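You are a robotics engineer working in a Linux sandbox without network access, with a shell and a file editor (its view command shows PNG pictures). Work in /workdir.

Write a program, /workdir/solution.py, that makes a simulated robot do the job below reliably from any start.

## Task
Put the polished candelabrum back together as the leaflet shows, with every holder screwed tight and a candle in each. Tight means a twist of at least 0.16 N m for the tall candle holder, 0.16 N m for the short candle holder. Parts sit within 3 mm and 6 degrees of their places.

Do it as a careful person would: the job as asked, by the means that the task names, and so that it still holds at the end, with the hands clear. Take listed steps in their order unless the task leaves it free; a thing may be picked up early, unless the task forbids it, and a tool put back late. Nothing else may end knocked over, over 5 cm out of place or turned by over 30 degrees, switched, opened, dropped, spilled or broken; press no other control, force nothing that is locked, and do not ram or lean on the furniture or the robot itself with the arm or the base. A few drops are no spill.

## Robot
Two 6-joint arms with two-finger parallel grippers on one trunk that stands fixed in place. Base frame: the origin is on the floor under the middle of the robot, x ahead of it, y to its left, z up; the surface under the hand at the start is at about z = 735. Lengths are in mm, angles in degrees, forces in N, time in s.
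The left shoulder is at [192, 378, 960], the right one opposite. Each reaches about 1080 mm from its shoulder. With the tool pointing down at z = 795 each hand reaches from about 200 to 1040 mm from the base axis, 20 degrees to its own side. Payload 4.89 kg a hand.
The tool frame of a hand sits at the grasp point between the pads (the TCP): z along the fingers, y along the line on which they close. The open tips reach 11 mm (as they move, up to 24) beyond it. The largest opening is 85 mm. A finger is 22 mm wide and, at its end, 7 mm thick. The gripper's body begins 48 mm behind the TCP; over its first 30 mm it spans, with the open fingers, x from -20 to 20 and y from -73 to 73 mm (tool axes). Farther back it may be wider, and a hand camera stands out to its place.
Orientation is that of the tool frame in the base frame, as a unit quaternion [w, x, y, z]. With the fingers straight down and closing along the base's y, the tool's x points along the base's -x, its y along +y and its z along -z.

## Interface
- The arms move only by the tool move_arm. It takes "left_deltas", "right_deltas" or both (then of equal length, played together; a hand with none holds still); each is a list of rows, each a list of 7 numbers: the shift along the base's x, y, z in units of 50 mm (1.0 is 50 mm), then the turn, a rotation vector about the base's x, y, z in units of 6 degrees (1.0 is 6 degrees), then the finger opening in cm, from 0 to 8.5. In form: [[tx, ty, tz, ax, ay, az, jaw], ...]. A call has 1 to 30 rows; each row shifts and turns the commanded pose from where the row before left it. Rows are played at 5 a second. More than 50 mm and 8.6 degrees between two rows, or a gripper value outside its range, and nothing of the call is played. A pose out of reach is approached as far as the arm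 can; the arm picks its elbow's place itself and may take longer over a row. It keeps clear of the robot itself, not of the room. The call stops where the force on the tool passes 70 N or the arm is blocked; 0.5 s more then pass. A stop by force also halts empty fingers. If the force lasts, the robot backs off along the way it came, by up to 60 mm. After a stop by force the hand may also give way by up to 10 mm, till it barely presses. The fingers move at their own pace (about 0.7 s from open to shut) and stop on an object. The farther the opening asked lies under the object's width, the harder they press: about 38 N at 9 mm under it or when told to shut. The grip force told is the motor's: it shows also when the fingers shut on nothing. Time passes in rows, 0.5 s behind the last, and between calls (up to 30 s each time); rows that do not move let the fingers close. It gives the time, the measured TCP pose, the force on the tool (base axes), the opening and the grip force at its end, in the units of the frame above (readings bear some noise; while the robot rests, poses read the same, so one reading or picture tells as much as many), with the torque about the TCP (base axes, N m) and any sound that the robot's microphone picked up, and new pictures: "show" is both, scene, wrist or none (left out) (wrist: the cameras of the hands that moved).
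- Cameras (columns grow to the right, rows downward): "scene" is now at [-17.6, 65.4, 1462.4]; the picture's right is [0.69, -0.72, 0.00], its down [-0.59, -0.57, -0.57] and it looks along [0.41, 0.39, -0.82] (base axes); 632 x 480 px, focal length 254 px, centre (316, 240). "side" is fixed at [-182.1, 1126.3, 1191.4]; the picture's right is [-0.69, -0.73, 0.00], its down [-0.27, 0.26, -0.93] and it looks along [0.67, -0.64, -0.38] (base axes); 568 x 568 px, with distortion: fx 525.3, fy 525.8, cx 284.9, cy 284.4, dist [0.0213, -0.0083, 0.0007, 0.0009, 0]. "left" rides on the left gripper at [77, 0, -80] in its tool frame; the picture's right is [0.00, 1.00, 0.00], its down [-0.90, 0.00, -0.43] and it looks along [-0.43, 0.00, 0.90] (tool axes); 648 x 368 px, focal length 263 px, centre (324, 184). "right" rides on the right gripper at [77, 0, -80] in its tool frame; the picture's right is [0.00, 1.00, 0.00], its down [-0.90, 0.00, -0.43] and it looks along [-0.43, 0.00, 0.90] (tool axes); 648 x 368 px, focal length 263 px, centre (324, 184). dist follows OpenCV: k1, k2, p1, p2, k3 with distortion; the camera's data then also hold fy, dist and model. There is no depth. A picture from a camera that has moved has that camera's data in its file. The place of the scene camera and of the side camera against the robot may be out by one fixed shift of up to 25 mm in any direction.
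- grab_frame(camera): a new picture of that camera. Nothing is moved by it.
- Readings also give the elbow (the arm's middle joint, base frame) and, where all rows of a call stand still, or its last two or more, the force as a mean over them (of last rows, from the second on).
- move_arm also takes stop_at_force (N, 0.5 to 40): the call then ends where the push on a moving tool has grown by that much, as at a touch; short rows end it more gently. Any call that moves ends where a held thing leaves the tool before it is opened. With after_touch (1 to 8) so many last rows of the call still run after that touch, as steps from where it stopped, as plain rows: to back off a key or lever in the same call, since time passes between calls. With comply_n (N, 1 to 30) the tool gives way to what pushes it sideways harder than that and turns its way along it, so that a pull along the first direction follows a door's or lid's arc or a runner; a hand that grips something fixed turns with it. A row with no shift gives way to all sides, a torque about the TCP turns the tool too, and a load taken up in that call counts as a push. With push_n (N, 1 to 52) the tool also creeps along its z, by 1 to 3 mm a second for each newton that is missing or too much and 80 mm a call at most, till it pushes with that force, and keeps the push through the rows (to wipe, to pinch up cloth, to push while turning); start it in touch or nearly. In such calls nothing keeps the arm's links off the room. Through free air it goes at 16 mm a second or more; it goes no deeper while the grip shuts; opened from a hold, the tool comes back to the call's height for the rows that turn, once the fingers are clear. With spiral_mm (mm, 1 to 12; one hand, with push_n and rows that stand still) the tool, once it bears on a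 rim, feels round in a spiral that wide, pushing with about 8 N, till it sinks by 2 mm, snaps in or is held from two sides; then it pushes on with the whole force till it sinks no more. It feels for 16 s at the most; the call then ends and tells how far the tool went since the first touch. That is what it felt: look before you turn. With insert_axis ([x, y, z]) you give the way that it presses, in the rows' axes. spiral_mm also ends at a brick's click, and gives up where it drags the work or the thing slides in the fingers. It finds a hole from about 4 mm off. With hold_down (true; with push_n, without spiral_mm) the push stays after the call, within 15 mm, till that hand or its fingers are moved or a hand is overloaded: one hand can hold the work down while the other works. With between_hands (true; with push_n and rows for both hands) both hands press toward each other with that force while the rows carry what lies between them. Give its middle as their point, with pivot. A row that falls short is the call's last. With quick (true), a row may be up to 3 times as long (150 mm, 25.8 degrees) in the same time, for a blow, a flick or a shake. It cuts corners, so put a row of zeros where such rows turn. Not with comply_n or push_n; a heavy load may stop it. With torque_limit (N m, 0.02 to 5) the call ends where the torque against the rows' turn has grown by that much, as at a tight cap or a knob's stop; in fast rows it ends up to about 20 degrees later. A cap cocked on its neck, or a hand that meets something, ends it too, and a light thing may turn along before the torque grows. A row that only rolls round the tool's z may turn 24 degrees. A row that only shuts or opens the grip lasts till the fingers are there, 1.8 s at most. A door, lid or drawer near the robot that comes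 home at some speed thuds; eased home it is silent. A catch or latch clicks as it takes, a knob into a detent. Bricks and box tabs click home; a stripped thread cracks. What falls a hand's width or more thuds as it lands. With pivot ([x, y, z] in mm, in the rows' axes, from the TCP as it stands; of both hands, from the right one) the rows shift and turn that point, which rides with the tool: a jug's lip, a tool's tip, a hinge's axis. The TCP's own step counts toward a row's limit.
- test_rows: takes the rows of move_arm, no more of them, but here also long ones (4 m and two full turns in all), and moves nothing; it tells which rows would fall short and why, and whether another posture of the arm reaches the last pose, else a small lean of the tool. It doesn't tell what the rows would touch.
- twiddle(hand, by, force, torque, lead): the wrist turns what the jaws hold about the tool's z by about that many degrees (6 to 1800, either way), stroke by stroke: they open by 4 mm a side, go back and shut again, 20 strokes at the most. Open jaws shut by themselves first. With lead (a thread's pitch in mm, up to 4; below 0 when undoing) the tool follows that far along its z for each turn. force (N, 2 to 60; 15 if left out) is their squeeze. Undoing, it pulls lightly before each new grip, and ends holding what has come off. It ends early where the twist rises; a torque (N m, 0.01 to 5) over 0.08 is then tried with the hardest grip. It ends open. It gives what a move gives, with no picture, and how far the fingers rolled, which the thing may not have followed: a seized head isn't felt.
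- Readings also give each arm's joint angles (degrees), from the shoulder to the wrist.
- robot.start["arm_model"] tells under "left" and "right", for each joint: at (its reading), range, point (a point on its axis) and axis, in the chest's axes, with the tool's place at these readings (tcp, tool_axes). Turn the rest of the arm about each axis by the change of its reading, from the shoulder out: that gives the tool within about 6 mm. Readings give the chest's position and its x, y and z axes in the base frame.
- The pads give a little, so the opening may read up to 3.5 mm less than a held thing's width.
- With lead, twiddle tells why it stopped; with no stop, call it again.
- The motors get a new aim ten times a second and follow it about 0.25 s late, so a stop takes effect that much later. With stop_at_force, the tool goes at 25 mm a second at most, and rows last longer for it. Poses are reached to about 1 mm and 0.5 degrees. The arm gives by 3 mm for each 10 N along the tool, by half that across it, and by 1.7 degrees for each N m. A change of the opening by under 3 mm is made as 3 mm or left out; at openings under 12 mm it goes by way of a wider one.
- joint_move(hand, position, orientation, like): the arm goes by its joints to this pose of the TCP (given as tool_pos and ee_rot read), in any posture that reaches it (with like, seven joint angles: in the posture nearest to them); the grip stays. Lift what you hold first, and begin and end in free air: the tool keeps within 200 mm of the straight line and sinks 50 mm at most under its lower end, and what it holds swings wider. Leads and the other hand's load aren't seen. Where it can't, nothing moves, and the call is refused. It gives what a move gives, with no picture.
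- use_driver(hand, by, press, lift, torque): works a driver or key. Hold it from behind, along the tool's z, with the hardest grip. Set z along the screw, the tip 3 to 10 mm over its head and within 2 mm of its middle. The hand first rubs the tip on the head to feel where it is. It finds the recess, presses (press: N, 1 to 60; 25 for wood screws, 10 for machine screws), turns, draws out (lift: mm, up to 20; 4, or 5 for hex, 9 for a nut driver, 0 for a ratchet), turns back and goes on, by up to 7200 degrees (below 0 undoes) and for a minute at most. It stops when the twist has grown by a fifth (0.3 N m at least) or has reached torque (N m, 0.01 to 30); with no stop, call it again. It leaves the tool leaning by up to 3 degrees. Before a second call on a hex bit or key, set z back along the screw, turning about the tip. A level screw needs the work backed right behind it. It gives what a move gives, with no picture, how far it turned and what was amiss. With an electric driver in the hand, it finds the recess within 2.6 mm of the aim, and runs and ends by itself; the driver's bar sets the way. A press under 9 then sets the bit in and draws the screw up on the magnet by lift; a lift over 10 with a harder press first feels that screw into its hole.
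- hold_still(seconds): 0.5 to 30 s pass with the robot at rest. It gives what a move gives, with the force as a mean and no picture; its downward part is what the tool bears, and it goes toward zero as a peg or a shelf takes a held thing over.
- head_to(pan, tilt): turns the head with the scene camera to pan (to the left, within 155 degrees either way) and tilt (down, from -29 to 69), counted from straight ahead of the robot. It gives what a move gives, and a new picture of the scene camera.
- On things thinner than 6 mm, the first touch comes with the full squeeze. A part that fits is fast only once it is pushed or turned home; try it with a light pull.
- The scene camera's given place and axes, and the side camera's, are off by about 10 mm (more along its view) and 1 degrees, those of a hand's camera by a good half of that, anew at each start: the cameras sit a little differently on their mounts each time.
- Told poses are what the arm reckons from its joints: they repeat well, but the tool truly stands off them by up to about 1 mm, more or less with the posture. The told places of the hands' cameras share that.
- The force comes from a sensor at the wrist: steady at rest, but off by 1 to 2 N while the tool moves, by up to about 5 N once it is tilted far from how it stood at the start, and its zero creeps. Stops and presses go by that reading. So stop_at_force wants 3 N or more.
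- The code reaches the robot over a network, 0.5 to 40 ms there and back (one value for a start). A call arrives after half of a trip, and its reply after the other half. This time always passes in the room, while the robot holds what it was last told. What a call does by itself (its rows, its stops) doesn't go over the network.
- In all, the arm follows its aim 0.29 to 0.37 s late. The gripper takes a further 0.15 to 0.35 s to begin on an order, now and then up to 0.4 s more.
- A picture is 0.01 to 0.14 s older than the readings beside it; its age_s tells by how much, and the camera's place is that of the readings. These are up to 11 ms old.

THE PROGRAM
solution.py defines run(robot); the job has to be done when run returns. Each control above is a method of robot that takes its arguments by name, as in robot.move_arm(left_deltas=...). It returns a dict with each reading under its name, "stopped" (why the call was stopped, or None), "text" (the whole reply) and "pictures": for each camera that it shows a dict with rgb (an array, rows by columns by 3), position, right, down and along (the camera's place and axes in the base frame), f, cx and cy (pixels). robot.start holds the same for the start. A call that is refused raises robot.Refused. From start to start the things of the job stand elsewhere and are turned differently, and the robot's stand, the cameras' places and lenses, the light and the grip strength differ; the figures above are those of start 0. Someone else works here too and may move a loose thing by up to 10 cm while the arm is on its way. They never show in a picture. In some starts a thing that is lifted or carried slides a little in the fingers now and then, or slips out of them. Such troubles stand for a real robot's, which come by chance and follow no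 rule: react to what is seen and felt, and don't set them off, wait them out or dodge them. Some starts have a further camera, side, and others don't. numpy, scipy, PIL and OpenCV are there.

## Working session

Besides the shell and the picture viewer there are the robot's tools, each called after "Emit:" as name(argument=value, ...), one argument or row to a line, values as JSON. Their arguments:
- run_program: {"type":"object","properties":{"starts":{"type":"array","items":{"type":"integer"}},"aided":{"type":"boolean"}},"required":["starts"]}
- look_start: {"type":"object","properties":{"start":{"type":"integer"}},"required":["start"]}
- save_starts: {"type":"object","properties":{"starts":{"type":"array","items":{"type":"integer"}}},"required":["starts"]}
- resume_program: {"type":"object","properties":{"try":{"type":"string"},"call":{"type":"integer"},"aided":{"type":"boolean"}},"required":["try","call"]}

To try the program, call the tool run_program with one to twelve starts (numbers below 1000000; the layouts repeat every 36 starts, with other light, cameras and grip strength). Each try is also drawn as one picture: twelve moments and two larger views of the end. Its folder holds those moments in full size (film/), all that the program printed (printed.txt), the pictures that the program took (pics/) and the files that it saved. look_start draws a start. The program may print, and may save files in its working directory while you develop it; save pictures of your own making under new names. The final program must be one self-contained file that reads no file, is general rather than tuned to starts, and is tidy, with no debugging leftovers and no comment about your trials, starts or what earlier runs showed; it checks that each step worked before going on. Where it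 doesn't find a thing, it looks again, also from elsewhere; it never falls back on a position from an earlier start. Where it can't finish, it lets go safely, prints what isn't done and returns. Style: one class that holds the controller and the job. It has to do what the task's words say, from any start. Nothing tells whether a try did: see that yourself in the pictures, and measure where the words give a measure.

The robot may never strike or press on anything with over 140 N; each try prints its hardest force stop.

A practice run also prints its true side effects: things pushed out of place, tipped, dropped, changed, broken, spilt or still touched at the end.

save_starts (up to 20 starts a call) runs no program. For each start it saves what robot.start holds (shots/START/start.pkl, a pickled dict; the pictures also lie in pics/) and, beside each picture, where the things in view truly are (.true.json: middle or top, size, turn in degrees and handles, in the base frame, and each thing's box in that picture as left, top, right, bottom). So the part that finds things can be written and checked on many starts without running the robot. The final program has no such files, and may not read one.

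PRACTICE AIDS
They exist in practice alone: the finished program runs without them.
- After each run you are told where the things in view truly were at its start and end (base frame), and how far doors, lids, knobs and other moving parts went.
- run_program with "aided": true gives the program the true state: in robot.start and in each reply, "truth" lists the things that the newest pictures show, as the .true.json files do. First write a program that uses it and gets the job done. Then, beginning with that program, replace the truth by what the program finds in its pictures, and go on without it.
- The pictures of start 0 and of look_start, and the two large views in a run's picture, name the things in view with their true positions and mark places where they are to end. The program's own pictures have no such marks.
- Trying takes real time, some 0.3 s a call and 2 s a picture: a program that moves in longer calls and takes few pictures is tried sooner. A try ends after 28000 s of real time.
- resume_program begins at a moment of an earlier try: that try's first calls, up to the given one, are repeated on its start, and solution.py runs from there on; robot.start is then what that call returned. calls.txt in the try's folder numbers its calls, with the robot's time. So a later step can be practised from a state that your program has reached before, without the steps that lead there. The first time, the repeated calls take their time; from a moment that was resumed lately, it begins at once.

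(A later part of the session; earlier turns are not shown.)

```bash
cd /workdir && cut -c1-220 runs/028_start31/log.txt | head -60; echo ......; grep -n "TROUBLE\|search\|=====" runs/028_start31/log.txt | tail -60 | cut -c1-200
```

```text
[0 #1 p0] scene mat [401. 489.   0.] 0.0 0.17
[7 #4 p1] scene mat [401. 489.   0.] 0.0 0.15
[20 #14 p6] mount [-3.38  1.66 -8.39 -0.06  0.16 -0.5 ] pairs 8 n 252 res 0.17
[41 #25 p11] mount [-2.19  0.09 -5.78 -0.08  0.05  0.53] pairs 10 n 305 res 0.16
[68 #40 p18] mount [-3.54  1.69 -8.03 -0.07  0.19 -0.48] pairs 27 n 808 res 0.14
[68 #40 p18] mount [-2.28  0.06 -5.61 -0.09  0.05  0.54] pairs 15 n 477 res 0.15
[79 #44 p20] stock missing ['short holder'] base [-25  -4 814] t0 7399 | candle [  99 -342  793] t0 1010 | candle [  99 -102  793] t0 864 | candle [  99 -222  793] t0 861 | candle [  99 -282  793] t0 656 | candle [  99 -
[79 #44 p20] search 1 ['short holder']
[136 #60 p27] stock missing ['short holder'] base [-25  -4 814] t0 7399 | candle [  99 -342  793] t0 1010 | candle [  99 -102  793] t0 864 | candle [  99 -222  793] t0 861 | candle [  99 -282  793] t0 656 | candle [  99 
[136 #60 p27] search 2 ['short holder']
[176 #76 p34]   near candle [  99. -282.  793.] 0.18
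[176 #76 p34] stock missing [] base [-25  -4 814] t0 7399 | candle [  99 -342  793] t0 1010 | candle [  99 -102  793] t0 864 | candle [  99 -222  793] t0 861 | candle [  99 -282  793] t0 656 | candle [  99 -161  793] t0 
[176 #76 p34] ===== column None
[188 #80 p36] inspect column [  39. -134.  772.] t 0 y 0 d [ 0.5 -0.3  0. ] g 549 783 m 0.73 err [ 0.1 -0.2  0. ] t0
[215 #87 p38] locate right [-1.5  3.4  0. ] -0.2 0.72
[221 #90 p39]   still column 0.39 0.39
[221 #90 p39] exact column [  39. -134.  772.] t 0 y 0 d [-0.2  0.2  0. ] g 0 0 m 0.0 err [-0.1  0.   0. ] t0
[226 #93 p39] pick column right [15. 30.] bite 12.0 open 58.0 cost 25 w 39.6 32.0 [ 0.1  0.4 -0. ]
[234 #97 p40] hover right [90. 30.] foot [20.6 -0.  46.1] snap [-0.3  0.1 -0. ] 0.54 err [-0.7 -0.2  0. ] t0
[240 #98 p40]   touch True left [0.  0.1 0.3] [-0.1, -0.6, 1.1] 39.6
[243 #100 p40] placed column [-27.  -0. 802.] t 0 y 0 d [0. 0. 0.] g 0 0 m 0.0 no truth
[243 #101 p41]   sits column 0.38
[243 #101 p41] ===== collar None
[264 #107 p43] inspect collar [  37. -281.  753.] t 0 y 0 d [-0.5  0.5  0. ] g 428 738 m 0.75 err [-0.6 -0.1  0. ] t0
[278 #112 p45] locate left [ 0.6 -0.3  0. ] 0.0 0.82
[285 #115 p46]   still collar 0.18 0.18
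[285 #115 p46] exact collar [  38. -281.  753.] t 0 y 0 d [0.8 0.  0. ] g 0 0 m 0.0 err [ 0.2 -0.1  0. ] t0
[290 #118 p46] pick collar left [210. -15.] bite 6.0 open 52.3 cost 47 w 34.8 30.4 [-0.8  0.3 -0. ]
[300 #122 p47] hover left [  0. -15.] foot [-2.   0.  27.1] snap [-0.1  0.2 -0. ] 0.4 err [ 0.3  0.7 -0.3] t0
[304 #123 p47]   touch True left [-1.2  0.3  0.2] [1.7, -0.2, -1.4] 34.8
[308 #125 p47] placed collar [-26.  -1. 841.] t 0 y 0 d [0. 0. 0.] g 0 0 m 0.0 no truth
[315 #129 p49]   sits2 collar 0.37
[315 #130 p50]   sits collar 0.45
[315 #130 p50] ===== branch None
[323 #134 p52] inspect branch [129. 265. 767.] t 0 y -2 d [0.  0.3 0. ] g 2946 2946 m 0.6 err [-0.4  0.5  0.8] t0 yaw 0.2
[332 #138 p54] locate left [0.1 0.  0. ] 0.0 0.78
[338 #141 p55]   still branch 0.7 0.7
[338 #141 p55] exact branch [128. 264. 767.] t 0 y -2 d [-0.2 -0.6  0. ] g 0 0 m 0.0 err [-0.6 -0.1  0.8] t0 yaw 0.2
[343 #144 p55] pick branch left [43.  0.] bite 12.0 open 46.0 cost 1 w 28.1 31.8 [-0.3 -0.  -0.3]
[351 #148 p56] hover left [45.  0.] foot [-0.2 -0.  54.6] snap [-0.8 -0.  -0. ] 0.29 err [ 0.1  0.4 -0.2] t0 yaw 0.1
[355 #149 p56]   touch True left [-0.4  0.1 -0.2] [1.2, 0.5, -2.7] 28.1
[358 #151 p56] placed branch [-26.  -1. 859.] t 0 y 0 d [0. 0. 0.] g 0 0 m 0.0 no truth
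[363 #155 p58]   sits2 branch 0.42
[363 #156 p59]   sits branch 0.49
[363 #156 p59] ===== tall holder None
[371 #160 p61] inspect tall holder [ 146. -297.  757.] t 83 y -55 d [-0.1  0.4  0.1] g 612 612 m 0.6 err [-0.4 -0.1  0.7] t83
[389 #164 p62]   still tall holder 0.32 0.32
[389 #164 p62] exact tall holder [ 146. -297.  757.] t 83 y -55 d [0. 0. 0.] g 612 612 m 0.6 err [-0.4 -0.1  0.7] t83
[394 #167 p62] pick tall holder right [485.  38.] bite 8.5 open 48.5 cost 87 w 29.6 27.4 [-0.3  0.1  0.1]
[412 #173 p62] set down tall holder 0 [   1. -359.  769.] [300. -45.] dz -1.5
[430 #180 p64] inspect tall holder [   1. -358.  769.] t 0 y 0 d [0.5 1.  0. ] g 943 1060 m 0.84 err [ 0.3 -0.2  0. ] t0
[445 #184 p66] locate left [-0.2  0.   0. ] 0.0 0.51
[450 #187 p67]   still tall holder 0.77 0.77
[450 #187 p67] exact tall holder [   1. -358.  769.] t 0 y 0 d [-0.1 -0.2  0. ] g 0 0 m 0.0 err [ 0.2 -0.4  0. ] t0
[455 #190 p67] pick tall holder left [285.   0.] bite 12.0 open 48.5 cost 0 w 30.3 30.6 [-0.2  0.3  0.3]
[464 #194 p68] hover left [345.   0.] foot [-0.4  0.  53. ] snap [ 1.2  0.1 -0. ] 0.25 err [-0.   0.1  0. ] t0
[466 #195 p68]   touch True left [ 3.8  0.1 -0.4] [1.3, 0.2, -0.8] 30.3
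[470 #197 p68]   pull 3.6 0.0
[536 #198 p68]   twiddle None 900.0 dz -1.9 44.8
[587 #199 p68]   twiddle the twist at the wrist rose to the torque asked for 456.0 dz -0.5 44.4
......
8:[79 #44 p20] search 1 ['short holder']
10:[136 #60 p27] search 2 ['short holder']
13:[176 #76 p34] ===== column None
23:[243 #101 p41] ===== collar None
34:[315 #130 p50] ===== branch None
45:[363 #156 p59] ===== tall holder None
64:[592 #204 p69] ===== pan 0
74:[637 #226 p76] ===== pan 1
84:[701 #253 p83] ===== pan 2
94:[747 #275 p90] ===== pan 3
104:[800 #299 p97] ===== short holder 0
119:[980 #331 p104] ===== short holder 1
138:[1178 #376 p114] ===== short holder 2
162:[1413 #439 p127] ===== short holder 3
164:[1421 #443 p129] search 3 ['short holder']
167:[1460 #459 p136] search 4 ['short holder']
171:[1500 #475 p143] search 5 ['short holder']
174:[1540 #491 p150] TROUBLE no short holder is to be found
176:[1540 #491 p150] ===== short holder 3
177:[1540 #491 p150] search 6 ['short holder']
180:[1579 #507 p157] search 7 ['short holder']
183:[1616 #523 p164] search 8 ['short holder']
186:[1657 #539 p171] search 9 ['short holder']
190:[1695 #555 p178] TROUBLE no short holder is to be found
192:[1695 #555 p178] ===== short holder 3
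193:[1695 #555 p178] search 10 ['short holder']
196:[1734 #571 p185] search 11 ['short holder']
200:[1774 #587 p192] search 12 ['short holder']
203:[1814 #603 p199] search 13 ['short holder']
206:[1852 #619 p206] TROUBLE no short holder is to be found
208:[1852 #619 p206] ===== short holder 3
209:[1852 #619 p206] search 14 ['short holder']
212:[1890 #635 p213] search 15 ['short holder']
215:[1930 #651 p220] search 16 ['short holder']
219:[1968 #667 p227] search 17 ['short holder']
222:[2008 #683 p234] TROUBLE no short holder is to be found
224:[2008 #683 p234] ===== short holder 3
225:[2008 #683 p234] search 18 ['short holder']
229:[2048 #699 p241] search 19 ['short holder']
232:[2089 #715 p248] search 20 ['short holder']
235:[2128 #731 p255] search 21 ['short holder']
238:[2166 #747 p262] TROUBLE no short holder is to be found
240:[2166 #747 p262] ===== short holder 3
241:[2166 #747 p262] search 22 ['short holder']
244:[2206 #763 p269] search 23 ['short holder']
248:[2244 #779 p276] search 24 ['short holder']
251:[2284 #795 p283] search 25 ['short holder']
255:[2324 #811 p290] TROUBLE no short holder is to be found
```

View /workdir/runs/028_start31/film.png

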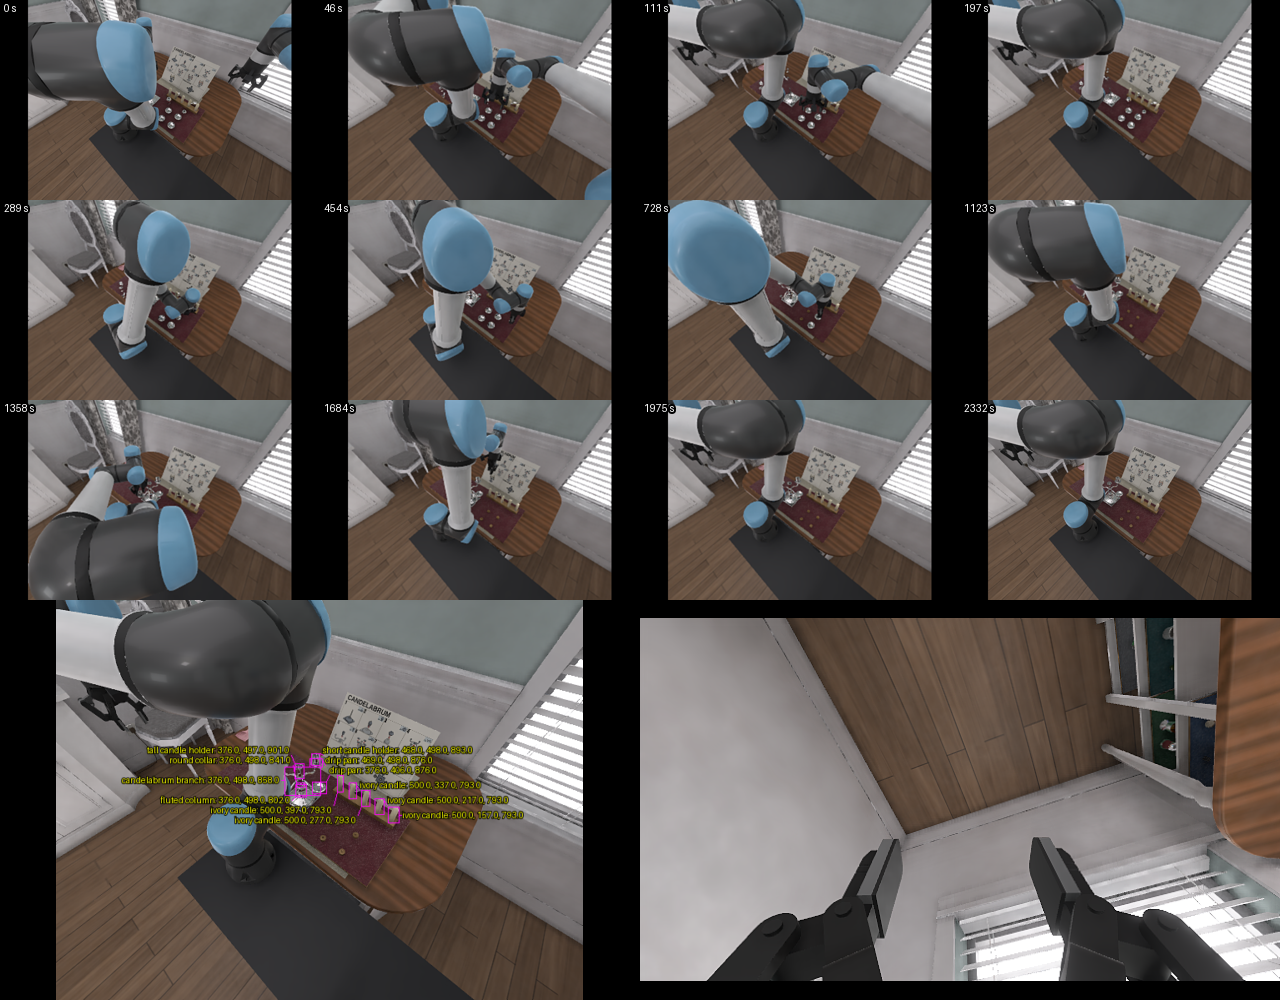

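```bash
cd /workdir && cat src/20_see.py src/30_parts.py | cut -c1-200 | head -330
```

```text
    # ------------------------------------------------------------------ pictures

    def picture(self, camera):
        """A new picture, with the camera's place as told and the hand's pose beside it."""
        data = self.robot.grab_frame(camera=camera)["pictures"][camera]
        left, _, right = np.linalg.svd(np.stack([data["right"], data["down"], data["along"]], 1))
        view = SimpleNamespace(camera=camera, rgb=np.asarray(data["rgb"]), focal=float(data["f"]),
                               middle=np.array([data["cx"], data["cy"]]) - 0.5,
                               told_at=np.array(data["position"], float), told_axes=left @ right, maps={})
        if camera in HANDS:
            view.opening = self.reading[f"{camera}_grip_width"]
            view.tcp, view.tool = self.pose(camera)[:3], self.measured_axes(camera)
        else:
            view.links = np.vstack([self.link_balls(self.posture_at(hand, self.pose(hand)[None]).chain)[0] for hand in HANDS])
        return self.aim(view, self.mount.get(camera, np.zeros(6)))

    @staticmethod
    def aim(view, mount):
        """Corrects the camera's told place and axes for the way it sits on its mount."""
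        view.at = view.told_at + view.told_axes @ mount[:3]
        view.axes = view.told_axes @ Rotation.from_rotvec(mount[3:6], degrees=True).as_matrix()
        return view

    @staticmethod
    def project(view, points):
        local = (points - view.at) @ view.axes
        return view.middle + view.focal * local[..., :2] / np.maximum(local[..., 2:], 1.0)

    @staticmethod
    def rays(view, pixels):
        flat = (pixels - view.middle) / view.focal
        rays = np.concatenate([flat, np.ones(flat.shape[:-1] + (1,))], -1) @ view.axes.T
        return rays / np.linalg.norm(rays, axis=-1, keepdims=True)

    def unproject(self, view, pixels, z):
        rays = self.rays(view, pixels)
        return view.at + rays * (z - view.at[2]) / np.minimum(rays[..., 2:], -1e-3)

    def sample(self, view, image, points, kind=cv2.INTER_LINEAR):
        """The image's values where the points (rows by columns by 3) appear; zero outside it."""
        pixels = np.clip(self.project(view, points), -9.0, 9999.0).astype(np.float32)
        return cv2.remap(image, pixels[..., 0], pixels[..., 1], kind)

    def grid(self, centre, yaw, half, pitch):
        """A level grid of points: rows run along the heading, columns to its left."""
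        x, y = (np.arange(-h, h + pitch / 2, pitch) for h in half)
        return centre + x[:, None, None] * self.heading(yaw) + y[None, :, None] * self.heading(yaw + 90.0)

    def unhidden(self, view, margin=2):
        """1 where the picture shows something other than the robot: its arms, or its own hand's fingers."""
        mask = np.ones(view.rgb.shape[:2], np.uint8)
        if view.camera not in HANDS:
            for *centre, radius in view.links:
                depth = (centre - view.at) @ view.axes[:, 2]
                if depth > radius:
                    pixel = np.round(self.project(view, np.array(centre))).astype(int)
                    cv2.circle(mask, pixel.tolist(), int(1.2 * view.focal * radius / depth), 0, -1)
        else:
            tip, half = self.tip_reach(view.opening), view.opening / 2
            blocks = (((12, -1, 14, tip + 1), (12, -1, 14, tip - 38)),
                      ((15, -2, 22, tip - 35), (18, -2, 36, tip - 46)),
                      ((18, -2, 36, tip - 44), (21, -half, 75 - half, -50)),
                      ((21, -half, 75 - half, -47), (21, -half, 75 - half, -80)))
            for side, block in itertools.product((-1, 1), blocks):
                corners = np.array([(x, side * (half + y), z) for wide, inner, outer, z in block
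                                    for x in (-wide, wide) for y in (inner, outer)])
                pixels = self.project(view, view.tcp + corners @ view.tool.T)
                cv2.fillConvexPoly(mask, cv2.convexHull(np.round(pixels).astype(np.int32)), 0)
        return cv2.erode(mask, np.ones((2 * margin + 1,) * 2, np.uint8), borderValue=0)

    def colours(self, view, blur):
        """The picture's red and blue against its green (as logarithms), and the green itself."""
        rgb = cv2.GaussianBlur(view.rgb.astype(np.float32), (0, 0), blur) + 6.0
        red, blue = (np.log(rgb[..., channel] / rgb[..., 1]) - cast
                     for channel, cast in zip((0, 2), self.cast[view.camera]))
        return red, blue, rgb[..., 1]

    def balance(self, views):
        """Learns a camera's colour cast from the bright and nearly colourless things that it sees."""
        camera, tints = views[0].camera, []
        self.cast[camera] = (0.0, 0.0)
        for view in views:
            colours = np.dstack(self.colours(view, 1.0)) * self.unhidden(view)[..., None]
            if camera in HANDS:
                colours = self.sample(view, colours, self.grid(self.mat.centre + MAT_Z * UP, self.mat.yaw,
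                                                               MAT_HALF - 40.0, 2.0), cv2.INTER_NEAREST)
            colours = colours.reshape(-1, 3)
            tints.append(colours[(colours[:, 2] > 125) & (colours[:, 2] < 235) & (np.abs(colours[:, :2]) < 0.13).all(1), :2])
        tints = np.vstack(tints)
        if len(tints) > 200:
            cast = np.median(tints, 0)
            for _ in range(3):
                cast = np.median(tints[np.argsort(np.abs(tints - cast).sum(1))[:len(tints) // 2]], 0)
            self.cast[camera] = tuple(map(float, cast))

    def feltness(self, view, blur):
        """Above about 0.25 on the wine-red felt, near zero or below on wood, metal and paper."""
        red, blue, _ = self.colours(view, blur)
        return np.minimum(red + blue, 0.3 + 5.0 * blue) * self.unhidden(view)

    # ------------------------------------------------------------------ the table

    def mosaic(self, scenes, points):
        """The mean of the views' maps at the points, nearer views counting more, and their weight."""
        total, weight = 0.0, 0.02
        for view, image in scenes:
            values = self.sample(view, image, points)
            trust = (300.0 / np.linalg.norm(points - view.at, axis=-1)) ** 2 * (values != 0)
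            total, weight = total + trust * values, weight + trust
        return (total / weight).astype(np.float32), weight

    def find_mat(self, views, middle, half, pitch, yaws):
        """The felt rectangle's middle and heading, searched for around a place."""
        scenes = [(view, np.clip((self.feltness(view, 1.2) - 0.17) / 0.1, -1.0, 1.0) * self.unhidden(view))
                  for view in views]
        middle = middle * [1, 1, 0] + MAT_Z * UP
        felt = self.mosaic(scenes, self.grid(middle, 0.0, (half, half), pitch))[0]
        if views[0].camera not in HANDS:
            felt = np.maximum(felt, -0.3)
        centre, size = (len(felt) - 1) / 2, tuple(2 * (MAT_HALF[::-1] / pitch).astype(int) + 1)
        fits = []
        for yaw in yaws:
            turned = cv2.warpAffine(felt, cv2.getRotationMatrix2D((centre, centre), -yaw, 1.0), felt.shape)
            _, score, _, (column, row) = cv2.minMaxLoc(cv2.boxFilter(turned, -1, size))
            place = middle * [1, 1, 0] + self.spin(yaw) @ [pitch * (row - centre), pitch * (column - centre), 0.0]
            fits.append(SimpleNamespace(centre=place, score=score,
                                        yaw=yaw if place @ self.heading(yaw) > 0 else self.wrap(yaw + 180.0)))
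        return max(fits, key=lambda fit: fit.score)

    def find_leaflet(self, views):
        """The leaning leaflet as a box, from the plane on which two pictures of its print agree."""
        def plane(x, turn, pitch):
            axes = self.part_axes(self.mat.yaw + turn, LEAFLET_LEAN)
            return (self.on_mat(x, 0.0, TABLE_Z) + np.arange(20.0, 290.0, pitch)[:, None, None] * axes[:, 2]
                    + np.arange(-450.0, 450.0, pitch)[None, :, None] * axes[:, 1])

        def agreement(x, turn):
            a, b = (self.sample(view, print_, plane(x, turn, 5.0)).ravel() for view, print_ in prints)
            a, b = a * (b != 0), b * (a != 0)
            return a @ b / np.sqrt((a @ a + 0.5) * (b @ b + 0.5)), x, turn

        prints, papers = [], []
        for view in views:
            red, blue, green = self.colours(view, 6.0)
            prints.append((view, np.log(self.colours(view, 2.0)[2] / green) * self.unhidden(view, 8) * (red < 0.12)))
            papers.append((view, np.where((red < 0.1) & (blue < -0.03), 1.0, -1.0) * self.unhidden(view)))
        _, x, turn = max(agreement(x, turn) for x in np.arange(170.0, 400.0, 6.0) for turn in np.arange(-36, 37, 3.0))
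        score, x, turn = max(agreement(x + dx, turn + more) for dx in np.arange(-6.0, 7.0) for more in np.arange(-3, 3.1, 0.5))
        if score < 0.3:
            return None
        points = plane(x, turn, 5.0)
        paper = self.mosaic(papers, points)[0].mean(0)
        foot = points[0, np.convolve(paper, np.ones(int((LEAFLET_HALF[1] - 15.0) * 2 / 5.0)), "same").argmax()]
        axes = self.part_axes(self.mat.yaw + turn, LEAFLET_LEAN)
        return self.box(foot + axes @ (LEAFLET_HALF * [1, 0, 1] - [0.0, 0.0, 16.0]), self.mat.yaw + turn,
                        LEAFLET_HALF, LEAFLET_LEAN)

    def felt_matches(self, views, search):
        """Pairs of pixels that show the same bit of the felt's grain in two pictures."""
        points = self.grid(self.on_mat(0.0, 0.0), self.mat.yaw, MAT_HALF + 60.0, 1.0)
        grains, usable = [], []
        for view in views:
            grey = self.sample(view, view.rgb.astype(np.float32).mean(2), points, cv2.INTER_CUBIC)
            grains.append(cv2.GaussianBlur(grey, (0, 0), 0.7) - cv2.GaussianBlur(grey, (0, 0), 3.0))
            felt = (self.sample(view, self.feltness(view, 2.0), points) > 0.2) & (
                np.linalg.norm(points - view.at, axis=-1) < 420.0)
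            usable.append(cv2.erode(felt.astype(np.uint8), np.ones((31, 31), np.uint8), borderValue=0))
        matches, wide = [], 14 + search
        for a, b in itertools.combinations(range(len(views)), 2):
            found = []
            shared = np.argwhere((usable[a] & usable[b])[wide:-wide:14, wide:-wide:14]) * 14 + wide
            for row, column in shared[::1 + len(shared) // 60]:
                fit = cv2.matchTemplate(grains[b][row - wide:row + wide + 1, column - wide:column + wide + 1],
                                        grains[a][row - 14:row + 15, column - 14:column + 15], cv2.TM_CCOEFF_NORMED)
                _, peak, _, (u, v) = cv2.minMaxLoc(fit)
                if peak > 0.45 and 0 < min(u, v) and max(u, v) < 2 * search:
                    shift = [v + self.peak_offset(*fit[v - 1:v + 2, u]) - search,
                             u + self.peak_offset(*fit[v, u - 1:u + 2]) - search, 0.0]
                    found.append([points[row, column], points[row, column] + self.spin(self.mat.yaw) @ shift])
            if len(found) >= 6:
                found = np.array(found)
                shifts = found[:, 1] - found[:, 0]
                agreed = np.linalg.norm(shifts - np.median(shifts, 0), axis=1) < 1.5 + search / 5
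                if agreed.sum() >= max(6, len(found) / 2):
                    matches.append((views[a], self.project(views[a], found[agreed, 0]),
                                    views[b], self.project(views[b], found[agreed, 1])))
        return matches

    @staticmethod
    def peak_offset(before, peak, after):
        return 0.5 * (before - after) / np.minimum(before + after - 2 * peak, -1e-9)

    def fit_mount(self, views):
        """How the camera sits on its hand, such that its pictures agree on the felt; None if unsure."""
        def misfit(mount):
            for view in views:
                self.aim(view, mount)
            apart = [(self.project(b, self.unproject(a, in_a, MAT_Z)) - in_b).ravel() for a, in_a, b, in_b in matches]
            return np.concatenate(apart + [mount / [20, 20, 20, 1.5, 1.5, 1.5]])

        mount = self.mount[views[0].camera]
        for search in (24, 4):
            matches = self.felt_matches([self.aim(view, mount) for view in views], search)
            if len(matches) < 6:
                return None
            fit = least_squares(misfit, mount, loss="soft_l1", f_scale=0.3)
            mount = fit.x
        misfit(mount)
        self.note('mount', mount.round(2), 'pairs', len(matches), 'n', len(fit.fun) // 2, 'res', np.median(np.abs(fit.fun)).round(2))  #DEV
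        return mount if np.median(np.abs(fit.fun)) < 0.6 else None

    def view_poses(self, target, distance, yaws, pitches):
        """Hand poses from which the camera looks at the target, by heading and pitch."""
        poses = np.array([[0.0, 0.0, 0.0, yaw, 64.5 - pitch] for yaw in yaws for pitch in pitches])
        poses[:, :3] = target - self.tool_axes(poses) @ (CAMERA_AT + distance * CAMERA_AXES[:, 2])
        return poses

    def look_from(self, hand, poses, costs):
        """Takes a picture from the cheapest of the poses that the hand can get to; None if there is none."""
        self.rest(self.other(hand))
        gaps = self.clearance(hand, poses, self.reading[f"{hand}_grip_width"], self.solids(hand), slack=15.0)
        roomy = [index for index in np.argsort(costs + 2.0 * np.maximum(30.0 - gaps, 0.0)) if gaps[index] > 15.0]
        return self.picture(hand) if any(self.travel(hand, poses[index]) for index in roomy[:4]) else None

    def hands_for(self, place):
        """The hands with a calibrated camera, the one that reaches the place most easily first."""
        return sorted(self.calibrated, key=lambda hand: abs(np.linalg.norm((place - self.arms[hand].root)[:2]) - 520.0))

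    def obstruction(self, poses, target):
        """For each pose, by how many mm known things reach into the camera's line to the target."""
        eyes = poses[:, None, :3] + (self.tool_axes(poses) @ CAMERA_AT)[:, None]
        line = target + np.linspace(0.2, 1.0, 14)[:, None] * (eyes - target)
        balls = np.concatenate([line, np.full(line.shape[:2] + (1,), 15.0)], 2)
        around = [solid for part in self.parts for solid in self.part_solids(part)
                  if np.linalg.norm((solid.centre - target)[:2]) > 20.0 or solid.centre[2] > target[2] + 80.0]
        return np.maximum(-self.distance(around, balls).min(1), 0.0)

    def look(self, hands, target, distance, yaw, pitch):
        """A picture of the target by the first hand that can take one, about as asked; else None."""
        for hand in hands:
            farther = (0.0, 35.0, 80.0, 140.0)
            poses = [self.view_poses(target, distance + more, yaw + np.arange(-180, 180, 15),
                                     np.clip(pitch + np.arange(-27, 19, 9), 20, 90)) for more in farther]
            costs = [np.hypot(some[:, 3] - yaw, 3 * (64.5 - some[:, 4] - pitch)) + more for some, more in zip(poses, farther)]
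            poses, costs = np.vstack(poses), np.concatenate(costs)
            view = self.look_from(hand, poses, costs + 10.0 * self.obstruction(poses, target))
            if view:
                return view
        return None

    def calibrate(self, hand):
        """Looks at the felt from several sides to learn how this hand's camera sits."""
        root = self.arms[hand].root
        spots = [self.on_mat(x, y) for x in (-70.0, 0.0) for y in (-300.0, -200.0, 180.0, 260.0)]
        spots.sort(key=lambda spot: abs(np.linalg.norm((spot - root)[:2]) - 560.0))
        views = []
        for spot in spots[:3]:
            ahead = self.bearing(spot - root)
            for x, y, distance, turn, pitch in ((0, 60, 300, -80, 64), (50, -50, 290, -20, 55), (-20, 0, 230, 0, 72),
                                                (30, 50, 290, 25, 86), (0, -60, 270, 80, 64)):
                target = spot + self.spin(self.mat.yaw) @ [x, y, 0.0]
                views += filter(None, [self.look([hand], target, distance, ahead + turn, pitch)])
            if views:
                self.balance(views)
                mount = self.fit_mount(views)
                if mount is not None:
                    self.mount[hand] = mount
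                    self.calibrated.append(hand)
                    return views
        return []

    def find_table(self):
        """The mat as the head's camera sees it, with the head turned if need be."""
        for pan in (None, 0.0, 45.0, -45.0):
            if pan is not None:
                self.command("head_to", pan=pan, tilt=50.0)
            view = self.picture("scene")
            self.balance([view])
            mat = self.find_mat([view], np.array([500.0, 0.0, 0.0]), 1100.0, 6.0, np.arange(-90.0, 90.0, 1.5))
            self.note('scene mat', mat.centre.round(), mat.yaw, round(mat.score, 2))  #DEV
            if mat.score > 0.08:
                return mat
        raise RuntimeError("the mat is not in sight")

    def overview(self, turn):
        """Pictures that cover the table from above."""
        views = []
        for x, y, pitch in ((-90, -240, 72), (170, -230, 81), (190, -60, 72), (190, 60, 90), (-90, 20, 72),
                            (-90, 290, 72), (110, 290, 72)):
            target = self.on_mat(x, y)
            views.append(self.look(self.hands_for(target), target, 310.0, self.mat.yaw + turn, pitch))
        return list(filter(None, views))

    def survey(self):
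        """Finds the mat, calibrates the hands' cameras on it, then finds the leaflet and the parts."""
        self.mat = self.find_table()
        for hand in HANDS:
            self.rest(hand)
        self.mat = self.find_table()
        views = [view for hand in HANDS for view in self.calibrate(hand)]
        if not views:
            raise RuntimeError("neither camera could be calibrated on the felt")
        views += self.overview(0.0)
        for hand in self.calibrated:
            own = [view for view in views if view.camera == hand]
            self.balance(own)
            mount = self.fit_mount(own)
            self.mount[hand] = self.mount[hand] if mount is None else mount
            for view in own:
                self.aim(view, self.mount[hand])
        self.mat = self.find_mat(views, self.mat.centre, 520.0, 1.0, self.mat.yaw + np.arange(-4.0, 4.1, 0.25))
        for turn in (25.0, 10.0):
            sides = [self.look(self.hands_for(self.on_mat(0, 220 * side)), self.on_mat(260, 130 * side, 790),
                               400.0, self.mat.yaw - turn * side, 35.0) for side in (1, -1)]
            self.leaflet = all(sides) and self.find_leaflet(sides) or None
            if self.leaflet:
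                break
        self.dev_views = views, sides  #DEV
        return views

    # ------------------------------------------------------------------ the parts' shapes

    @staticmethod
    def lathe(outline):
        """Points about 1 mm apart on a turned surface, each with its outward normal."""
        rings = []
        for (r0, z0), (r1, z1) in zip(outline, outline[1:]):
            length = np.hypot(r1 - r0, z1 - z0)
            for share in (np.arange(np.ceil(length)) + 0.5) / np.ceil(length):
```

```bash
cd /workdir && cat src/30_parts.py; sed -n 245,290p src/40_handle.py
```

```text
    # ------------------------------------------------------------------ the parts' shapes

    @staticmethod
    def lathe(outline):
        """Points about 1 mm apart on a turned surface, each with its outward normal."""
        rings = []
        for (r0, z0), (r1, z1) in zip(outline, outline[1:]):
            length = np.hypot(r1 - r0, z1 - z0)
            for share in (np.arange(np.ceil(length)) + 0.5) / np.ceil(length):
                r, z = r0 + share * (r1 - r0), z0 + share * (z1 - z0)
                angles = np.linspace(0, 2 * np.pi, int(2 * np.pi * r) + 3, endpoint=False)
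                c, s, out, up = np.cos(angles), np.sin(angles), (z1 - z0) / length, (r0 - r1) / length
                rings.append(np.stack([r * c, r * s, z + 0 * c, out * c, out * s, up + 0 * c], 1))
        return np.vstack(rings)

    def shape(self, kind):
        """The surface of a kind of part, with the origin under its middle."""
        pieces = [self.lathe(KINDS[kind].outline)]
        if kind == "base":
            plate = self.grid(6.0 * UP, 0.0, (BASE_HALF - 0.5,) * 2, 1.0).reshape(-1, 3)
            plate = plate[np.hypot(plate[:, 0], plate[:, 1]) > 53.0]
            pieces.append(np.hstack([plate, np.tile(UP, (len(plate), 1))]))
        if kind == "branch":
            arm = [self.lathe(ARM_END) + [ARM_REACH, 0, 0, 0, 0, 0]]
            curve = np.array([(r, 0.0, z) for r, z in ARM_CURVE])
            for start, end in zip(curve, curve[1:]):
                length = np.linalg.norm(end - start)
                tube = self.lathe([(4.5, 0), (4.5, length)]).reshape(-1, 2, 3) @ self.axes_along((end - start) / length).T
                arm.append((tube + [start, 0 * start]).reshape(-1, 6))
            arm = np.vstack(arm).reshape(-1, 2, 3)
            pieces += [(arm @ self.spin(yaw).T).reshape(-1, 6) for yaw in (0, 90, 180, 270)]
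        points, normals = np.hsplit(np.vstack(pieces).astype(np.float32), 2)
        hollow = "holder" in kind and ((points * normals)[:, :2].sum(1) < -1.0) | (
            (np.hypot(points[:, 0], points[:, 1]) < 11.5) & (points[:, 2] > points[:, 2].max() - 19))
        height = points[:, 2].max()
        outer = points[np.argsort(-np.linalg.norm(points - height / 2 * UP, axis=1))]
        hull = outer[np.unique(np.floor(outer / 12.0), axis=0, return_index=True)[1]]
        return SimpleNamespace(points=points, normals=normals, plain=hollow | np.full(len(points), kind == "candle"),
                               hull=hull, solids=self.enclosure(kind), height=height,
                               radius=np.hypot(points[:, 0], points[:, 1]).max())

    def part_axes(self, yaw, tilt):
        """The axes of a part whose top leans by tilt toward the heading yaw."""
        return self.spin(yaw) @ Rotation.from_euler("y", tilt, degrees=True).as_matrix()

    def ground(self, points):
        return np.where((np.abs(self.in_mat_axes(points)[..., :2]) < MAT_HALF).all(-1), MAT_Z, TABLE_Z)

    def put(self, kind, middle, yaw=0.0, tilt=0.0, z=None):
        """A part with its middle over the given place: resting on the table, or with its foot at z."""
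        shape, axes = self.shapes[kind], self.part_axes(yaw, tilt)
        foot = np.array([middle[0], middle[1], 0.0]) - axes[:, 2] * shape.height / 2 * [1, 1, 0]
        if z is None:
            points = foot + shape.points[::3] @ axes.T
            foot[2] = MAT_Z if kind in ("base", "branch") else (self.ground(points) - points[:, 2]).max()
        else:
            foot[2] = z
        return SimpleNamespace(kind=kind, foot=foot, middle=foot + axes[:, 2] * shape.height / 2, axes=axes,
                               yaw=yaw, tilt=tilt, z=z, gain=0.0, match=0.0, merit=0.0, sure=False, place=None)

    # ------------------------------------------------------------------ finding parts

    def evidence(self, view, kind):
        """Per pixel, from -1 to 1: how much it looks like that kind of part; 0 where it is hidden."""
        key = "ivory" if kind == "candle" else "silver"
        if key not in view.maps:
            red, blue, green = self.colours(view, 0.7)
            if key == "silver":
                warmth = (np.exp(red) - np.minimum(1.0, np.exp(blue))) * green / (green + 54.0)
                likeness = np.clip((0.05 - warmth) / 0.03, -1.0, np.clip(green / 70.0, 0.5, 1.0))
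                mirrored_wood = self.shows(view, self.mat_solid()) & (red + 3.0 * blue < 0.05) & (blue < -0.03)
                likeness[mirrored_wood] = np.maximum(likeness[mirrored_wood], -0.05)
            else:
                likeness = np.clip(np.min([(-0.118 - blue) / 0.015, (blue + 0.23) / 0.04, (0.13 - red) / 0.03], 0), -1.0, 1.0)
            for screen in filter(None, (self.leaflet, self.own_body()[0]) if key == "silver" else ()):
                likeness[self.shows(view, screen)] = 0.0
            view.maps[key] = (likeness * self.unhidden(view)).astype(np.float32)
        return view.maps[key]

    def shows(self, view, box):
        """True on the pixels whose rays meet the box."""
        rows, columns = view.rgb.shape[:2]
        rays = self.rays(view, np.dstack(np.meshgrid(np.arange(0.5, columns, 2), np.arange(0.5, rows, 2)))) @ box.axes
        eye = (view.at - box.centre) @ box.axes
        first, second = ((side * box.half - eye) / (rays + 1e-9) for side in (-1, 1))
        met = np.maximum(np.minimum(first, second).max(2), 0.0) < np.maximum(first, second).min(2)
        return cv2.resize(met.astype(np.uint8), (columns, rows), interpolation=cv2.INTER_NEAREST) > 0

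    def sprite(self, part, view, cell=1.5):
        """Evenly spread points of the part that the camera sees, and how silvery each should look.

        Polished metal looks silvery only where it mirrors the room; elsewhere it mirrors the table.
        """
        shape = self.shapes[part.kind]
        eye = ((view.at - part.foot) @ part.axes).astype(np.float32)
        toward = eye - shape.points
        facing = (toward * shape.normals).sum(1)
        front = np.flatnonzero(facing > 0)
        across = self.axes_along(eye / np.linalg.norm(eye)).astype(np.float32)
        local = toward[front] @ across
        scale = np.linalg.norm(eye) / cell / np.maximum(local[:, 2:], 1.0)
        cells = np.round(local[:, :2] * scale)
        order = np.argsort(local[:, 2])
        nearest = order[np.unique((cells[:, 0] * 4096 + cells[:, 1])[order], return_index=True)[1]]
        seen = front[nearest]
        points = eye - np.column_stack([cells[nearest] / scale[nearest], local[nearest, 2]]) @ across.T
        mirrored = (2 * facing[seen, None] * shape.normals[seen] - toward[seen]) @ part.axes[2]
        silvery = np.clip(0.6 + 2.5 * mirrored / np.linalg.norm(toward[seen], axis=1), 0.0, 1.0)
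        area = (cell * (view.at[2] - MAT_Z) / max(view.at[2] - part.foot[2], 50.0)) ** 2
        return points, np.where(shape.plain[seen], 1.0 if part.kind == "candle" else 0.7, silvery) * area

    def cover(self, part, view, grow=0):
        """1 on the pixels that the part covers."""
        mask = np.zeros(view.rgb.shape[:2], np.uint8)
        points = part.foot + self.shapes[part.kind].points @ part.axes.T
        pixels = np.round(self.project(view, points[(points - view.at) @ view.axes[:, 2] > 30.0])).astype(int)
        pixels = pixels[(pixels >= 0).all(1) & (pixels < mask.shape[::-1]).all(1)]
        mask[pixels[:, 1], pixels[:, 0]] = 1
        mask = cv2.morphologyEx(mask, cv2.MORPH_CLOSE, np.ones((5, 5), np.uint8))
        return cv2.dilate(mask, np.ones((2 * grow + 1,) * 2, np.uint8))

    def scenes(self, views, kind, others):
        """The views, each with its evidence for a kind of part, less what other parts account for."""
        scenes = []
        for view in views:
            evidence = self.evidence(view, kind).copy()
            if self.rack:
                evidence[self.shows(view, self.rack) & (evidence < -0.1)] = -0.1
            for other in others:
                self.account_for(other, view, evidence)
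            scenes.append((view, evidence))
        return scenes

    def account_for(self, part, view, evidence):
        evidence[self.cover(part, view, 1) > 0] = -0.15

    def nearest_scenes(self, scenes, place, count):
        """The few scenes that show the surroundings of a place best."""
        around = self.grid(place, 0.0, (20.0, 20.0), 10.0)
        worth = [(self.sample(view, evidence, around) != 0).mean() ** 2 * (view.at - place)[2]
                 / np.linalg.norm(view.at - place) ** 2 for view, evidence in scenes]
        return [scenes[index] for index in np.argsort(worth)[::-1][:count] if worth[index] > 0.3 * max(worth)]

    def try_moves(self, part, scenes, sprites, shifts, turns=(0.0,)):
        """The silver that the part explains (mm² a view) when shifted and turned in each given way."""
        gains = np.zeros((len(turns), len(shifts)))
        for (view, evidence), (points, weights) in zip(scenes, sprites):
            lit = weights > 0
            offsets = part.foot - part.middle + points[lit] @ part.axes.T
            for row, turn in enumerate(turns):
                places = part.middle + offsets @ self.spin(turn).T + shifts[:, None]
                gains[row] += self.sample(view, evidence, places) @ weights[lit]
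        return gains / max(len(scenes), 1)

    def best_move(self, part, scenes, reach, count, turn=0.0, cell=1.5):
        """The part at the best of a grid of nearby places and headings."""
        sprites = [self.sprite(part, view, cell) for view, _ in scenes]
        shifts = self.grid(np.zeros(3), 0.0, (reach, reach), 2 * reach / (count - 1)).reshape(-1, 3)
        turns = np.linspace(-turn, turn, 5) if turn else (0.0,)
        gains = self.try_moves(part, scenes, sprites, shifts, turns)
        row, column = np.unravel_index(gains.argmax(), gains.shape)
        moved = self.put(part.kind, part.middle + shifts[column], part.yaw + turns[row], part.tilt, part.z)
        moved.gain = gains[row, column]
        shown = [(self.sample(view, evidence, (moved.foot + points @ moved.axes.T)[None]) != 0) @ weights
                 for (view, evidence), (points, weights) in zip(scenes, sprites)]
        moved.match = moved.gain / max(np.mean(shown) if shown else 0.0, 100.0)
        return moved

    def edges(self, view):
        """Per pixel, the strength and doubled direction of any edge, as a vector no longer than 1."""
        if "edges" not in view.maps:
            rgb = cv2.GaussianBlur(view.rgb.astype(np.float32), (0, 0), 0.8)
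            du, dv = (cv2.Sobel(rgb, -1, *order, scale=1 / 8) for order in ((1, 0), (0, 1)))
            size = np.sqrt((du * du + dv * dv).sum(2))
            scale = self.unhidden(view, 0) / ((size + 0.1) * (size + 14.0))
            view.maps["edges"] = np.dstack([(du * du - dv * dv).sum(2) * scale, 2 * (du * dv).sum(2) * scale])
        return view.maps["edges"]

    def ring(self, centre, radius, axes=np.eye(3)):
        """Points along a circle, each with the circle's direction there."""
        angles = np.linspace(0, 2 * np.pi, int(3 * radius) + 16, endpoint=False)
        out = np.outer(np.cos(angles), axes[:, 0]) + np.outer(np.sin(angles), axes[:, 1])
        return np.stack([centre + radius * out, np.cross(axes[:, 2], out)], 1)

    def edge_support(self, views, lines, shifts):
        """For each shift of the lines, how well edges in the pictures run along them, up to about 0.7."""
        support = np.zeros(len(shifts))
        for view in views:
            run = self.project(view, lines.sum(1)) - self.project(view, lines[:, 0])
            angles = 2 * np.arctan2(run[:, 1], run[:, 0])
            seen = self.sample(view, self.edges(view), lines[:, 0] + shifts[:, None], cv2.INTER_CUBIC)
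            support -= (seen[..., 0] @ np.cos(angles) + seen[..., 1] @ np.sin(angles)) / len(lines)
        return support / len(views)

    def snap(self, views, lines, reach, axes=np.eye(3)):
        """The shift, along the first two axes, that lays the lines on edges, and their support there."""
        shift = np.zeros(3)
        for span, pitch in ((reach, 0.5), (0.5, 0.1)):
            shifts = shift + self.grid(np.zeros(3), 0.0, (span, span), pitch).reshape(-1, 3) @ axes.T
            support = self.edge_support(views, lines, shifts)
            shift = shifts[support.argmax()]
        return shift, support.max()

    def on_edge(self, part, margin=0.0):
        """Whether the part lies across the mat's edge, where it may lean any way."""
        points = part.foot + self.shapes[part.kind].points[::9] @ part.axes.T
        inside = (MAT_HALF - np.abs(self.in_mat_axes(points)[:, :2])).min(1)
        return part.z is None and part.kind not in ("base", "branch") and inside.min() < margin and inside.max() > -margin

    def refine(self, part, scenes, reach=6.0):
        big = self.shapes[part.kind].radius > 40.0
        while reach > 0.4:
            turn = reach * (0.8 if big else 3.0) if big or part.tilt % 180 else 0.0
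            part = self.best_move(part, scenes, reach, 5, turn, 2.5 if big else 1.5)
            if self.on_edge(part) and part.tilt % 180:
                part = max((self.best_move(self.put(part.kind, part.middle, part.yaw, part.tilt + lean * reach),
                                           scenes, reach / 2, 3) for lean in (0.0, -2.0, 2.0)),
                           key=lambda fit: fit.gain - SETTLING * fit.middle[2])
            reach *= 0.55
        if 0.0 < abs(part.tilt) < 10.0:
            return self.best_move(self.put(part.kind, part.middle), scenes, 1.0, 5)
        return part

    def guesses(self, kind, place):
        """The ways in which a part of this kind may rest at a place."""
        if kind in ("base", "branch"):
            return [self.put(kind, place, yaw) for yaw in np.arange(0.0, 90.0, 7.5)]
        guesses = [self.put(kind, place, yaw, tilt) for tilt in KINDS[kind].tilts
                   for yaw in (np.arange(0.0, 360.0, 22.5) if tilt % 180 else (0.0,))]
        if kind == "pan":
            guesses.append(self.put(kind, place, z=MAT_Z + PEG_HEIGHT))
        if kind not in ("pan", "candle") and self.on_edge(guesses[0], 15.0):
            guesses += [self.put(kind, place, self.mat.yaw + yaw, tilt)
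                        for yaw in range(0, 360, 45) for tilt in ((25.0,) if kind == "collar" else (50.0,))]
        return guesses

    def rims(self, part):
        """The part's sharp edges, as points with their directions."""
        lines = [self.ring(z * UP, radius) for radius, z in KINDS[part.kind].rims]
        for out in map(self.heading, (0, 90, 180, 270)):
            along = np.cross(UP, out)
            if part.kind == "branch":
                lines.append(self.ring(ARM_REACH * out + DISC[1] * UP, DISC[0]))
            if part.kind == "base":
                lines.append([(BASE_HALF * out + step * along + 6.0 * UP, along) for step in np.arange(-55.0, 56.0, 2.0)])
        return np.vstack(lines) @ part.axes.T + [part.foot, np.zeros(3)]

    def align(self, part, views, reach=3.0):
        """The standing part laid on its edges in the pictures, and how well they support it."""
        fits = []
        for span, count in ((3.0, 7), (0.5, 5)) if part.kind in ("base", "branch") else ((0.0, 1),):
            for turn in np.linspace(-span, span, count):
                turned = self.put(part.kind, part.middle, part.yaw + turn, part.tilt, part.z)
                shift, support = self.snap(views, self.rims(turned), reach)
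                fits.append((self.put(part.kind, part.middle + shift, turned.yaw, part.tilt, part.z), support))
            part, reach = max(fits, key=lambda fit: fit[1])[0], 1.0
        return max(fits, key=lambda fit: fit[1])

    def judge(self, part, scenes):
        """Gives a fit its merit: usual poses count more, and so do rims that show as clear edges."""
        part.merit = part.gain * (0.7 if part.tilt == 180 or (part.kind == "collar" and part.tilt > 60) else 1.0)
        if part.kind == "candle" and part.tilt:
            hull = part.foot + self.shapes["candle"].hull @ part.axes.T
            in_rack = self.rack and self.distance([self.rack], np.column_stack([hull, np.zeros(len(hull))])).min() < -6.0
            part.merit *= 0.0 if in_rack else 0.5
        if part.tilt % 180:
            settled = min(self.put(part.kind, part.middle, part.yaw, tilt).middle[2]
                          for tilt in part.tilt + np.arange(-24.0, 25.0, 4.0))
            part.merit -= SETTLING * (part.middle[2] - settled)
            if part.tilt not in KINDS[part.kind].tilts and not self.on_edge(part):
                part.merit *= 0.5
        if KINDS[part.kind].rims and part.tilt < 60 and part.kind != "branch":
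            support = self.snap([view for view, _ in scenes], self.rims(part), 3.0)[1]
            part.merit += 700.0 * max(support - 0.3, 0.0)
        return part

    def identify(self, kinds, place, scenes, reach=12.0):
        """The best fit of a part of one of these kinds within reach of a place."""
        fits = []
        for kind in kinds:
            cell = 4.0 if self.shapes[kind].radius > 40.0 else 2.5
            rough = [self.best_move(guess, scenes[:3], reach, int(reach / 2) + 1, cell=cell)
                     for guess in self.guesses(kind, place)]
            rough.sort(key=lambda fit: -fit.gain)
            best_of_pose = {(fit.tilt, fit.z): fit for fit in rough[::-1]}.values()
            fits += [self.judge(self.refine(fit, scenes), scenes) for rank, fit in enumerate(rough)
                     if (rank < 2 or any(fit is best for best in best_of_pose)) and fit.gain > max(0.5 * rough[0].gain, 0.0)]
        return max(fits, key=lambda fit: fit.merit, default=None)

    def plausible(self, fit):
        return (fit is not None and fit.match > 0.15 and fit.merit > min(5.0 * self.shapes[fit.kind].radius ** 1.3, 800.0)
                and self.in_mat_axes(fit.middle)[0] > TABLE_FRONT)

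    def ruled_out(self, fit):
        """Whether a close look has already shown that there is no such part in this place."""
        return any(np.linalg.norm(fit.middle - part.middle) < 12.0 for part in self.barren[-3:])

    def spots(self, scenes, size, heights):
        """Places on the table where the views agree on a patch of about this size, the plainest first."""
        agreed = []
        for z in heights:
            points = self.grid(self.on_mat(60.0, 0.0, z), self.mat.yaw, (264.0, 480.0), 3.0)
            mean, weight = self.mosaic(scenes, points)
            agreed.append(cv2.GaussianBlur(mean, (0, 0), size / 12.0))
        agreed = np.max(agreed, 0)
        points[..., 2] = MAT_Z + 12.0
        agreed[(self.in_mat_axes(points)[..., 0] < TABLE_FRONT) | (weight < 0.3) | self.behind_leaflet(points)] = -1.0
        peaks = (agreed == cv2.dilate(agreed, np.ones((9, 9), np.uint8))) & (agreed > -0.08)
        return points[peaks][np.argsort(-agreed[peaks])]

    def behind_leaflet(self, points):
        if not self.leaflet:
            return False
        local = (points - self.leaflet.centre) @ self.leaflet.axes
        return (local[..., 0] > -self.leaflet.half[0] - 15.0) & (np.abs(local[..., 1]) < self.leaflet.half[1])

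    def of_kind(self, kind):
        return [part for part in self.parts if part.kind == kind]

    def base(self):
        return self.of_kind("base")[0]

    def from_base(self, part):
        return np.linalg.norm((part.middle - self.base().foot)[:2])

    def missing(self, kinds=KINDS):
        return [kind for kind in kinds if len(self.of_kind(kind)) < KINDS[kind].count]

    def take_stock(self, views):
        """Searches the pictures for the parts whose places aren't known, the biggest kinds first."""
        for kinds, size, heights in ((["base"], 100, [752]), (["candle"], 18, [750, 790, 815]), (["pan"], 44, [748, 758]),
                                     (["branch"], 20, [784]), (SMALL_KINDS, 14, [750, 762, 774, 786, 798])):
            if not self.missing(kinds):
                continue
            scenes = self.scenes(views, kinds[0], self.parts)
            places = self.spots(scenes, size, heights)[:3 if size > 50 else 16]
            fits = {}
            while self.missing(kinds):
                for index, place in enumerate(places):
                    if index not in fits:
                        fits[index] = self.identify(self.missing(kinds), place, self.nearest_scenes(scenes, place, 5))
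                best = max((fit for fit in fits.values() if self.plausible(fit) and not self.ruled_out(fit)),
                           key=lambda fit: fit.merit, default=None)
                if best is None:
                    break
                self.parts.append(best)
                for view, evidence in scenes:
                    self.account_for(best, view, evidence)
                fits = {index: fit for index, fit in fits.items() if fit is None or (
                    fit.kind in self.missing(kinds) and np.linalg.norm(fit.middle - best.middle) > 70.0)}
            self.note_fixtures()

    def note_fixtures(self):
        """Learns from the candles and pans where their rack and their pegs stand."""
        standing = [self.in_mat_axes(part.foot) for part in self.of_kind("candle") if part.tilt == 0]
        if len(standing) > 2 and not self.rack:
            low, high = np.min(standing, 0), np.max(standing, 0)
            self.rack = self.box(self.on_mat(*(low + high)[:2] / 2), self.mat.yaw, (high - low) * [0.5, 0.5, 0] + RACK_MARGIN)
        if not self.pegs:
            self.pegs = [self.rod(part.foot - PEG_HEIGHT * UP, part.foot + 8.0 * UP, 11.0)
                         for part in self.of_kind("pan") if part.z == MAT_Z + PEG_HEIGHT]
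        if held.upright is None:
            return []
        leeway = 78.0 if held.tilt > 150.0 else 22.0 if held.kind == "collar" else 4.0
        tilts = np.clip([held.upright, held.upright - 20.0 * np.sign(held.upright)], min(LYING_TILTS), max(LYING_TILTS))
        return [float(tilt) for tilt in tilts if abs(held.upright - tilt) < leeway]

    def shifts(self, part, grips):
        """Ways to move a part to free felt, as grip, landing and the part as left; those that stand it up first."""
        options = {}
        for grip in grips:
            held = self.hold(part, grip.pose, grip.width)
            costs = {tilt: 0.8 * abs(tilt) + 2.0 * abs(held.upright - tilt) for tilt in self.standing_tilts(held)}
            for tilt, cost in {grip.pose[4]: 200.0, **costs}.items():
                options.setdefault((grip.hand, grip.pose[4], grip.bite, tilt), (grip.cost + cost, grip, held, tilt))
        for _, grip, held, tilt in sorted(options.values(), key=lambda option: option[0]):
            for pose, left in itertools.islice(self.landings(grip.hand, held, tilt, part), 8):
                yield grip, pose, left

    def shift(self, part, seating_cost):
        """Moves a part to where a next grip can stand it up or seat it. False if there is no way to."""
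        def promising(left):
            self.parts = self.others(part) + [left]
            onward = self.grips(left)
            self.parts = self.others(left) + [part]
            if left.tilt:
                return any(self.standing_tilts(self.hold(left, grip.pose, grip.width)) for grip in onward)
            return any(seating_cost(grip) < np.inf for grip in onward)

        for askew in ASKEW if part.tilt % 180 else (0.0,):
            for grip, pose, left in itertools.islice(self.shifts(part, self.grips(part, askew)), 30):
                if promising(left):
                    if self.pick(part, grip) and not self.set_down(grip.hand, pose, left):
                        self.recover()
                    return True
        return False

    def easiest(self, kind):
        """The loose part of a kind that is simplest to take; of equals, the one nearest to the base."""
        def effort(part):
            grips = self.grips(part) if part.tilt else None
            return 0.0 if grips is None else 100.0 + grips[0].cost if grips else 1000.0

        return min(self.loose(kind), key=lambda part: (effort(part), not part.sure, self.from_base(part)))

    def choose(self, place):
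        """A loose part for a place, stood up if it lay, and a grip with which it can be seated there."""
```

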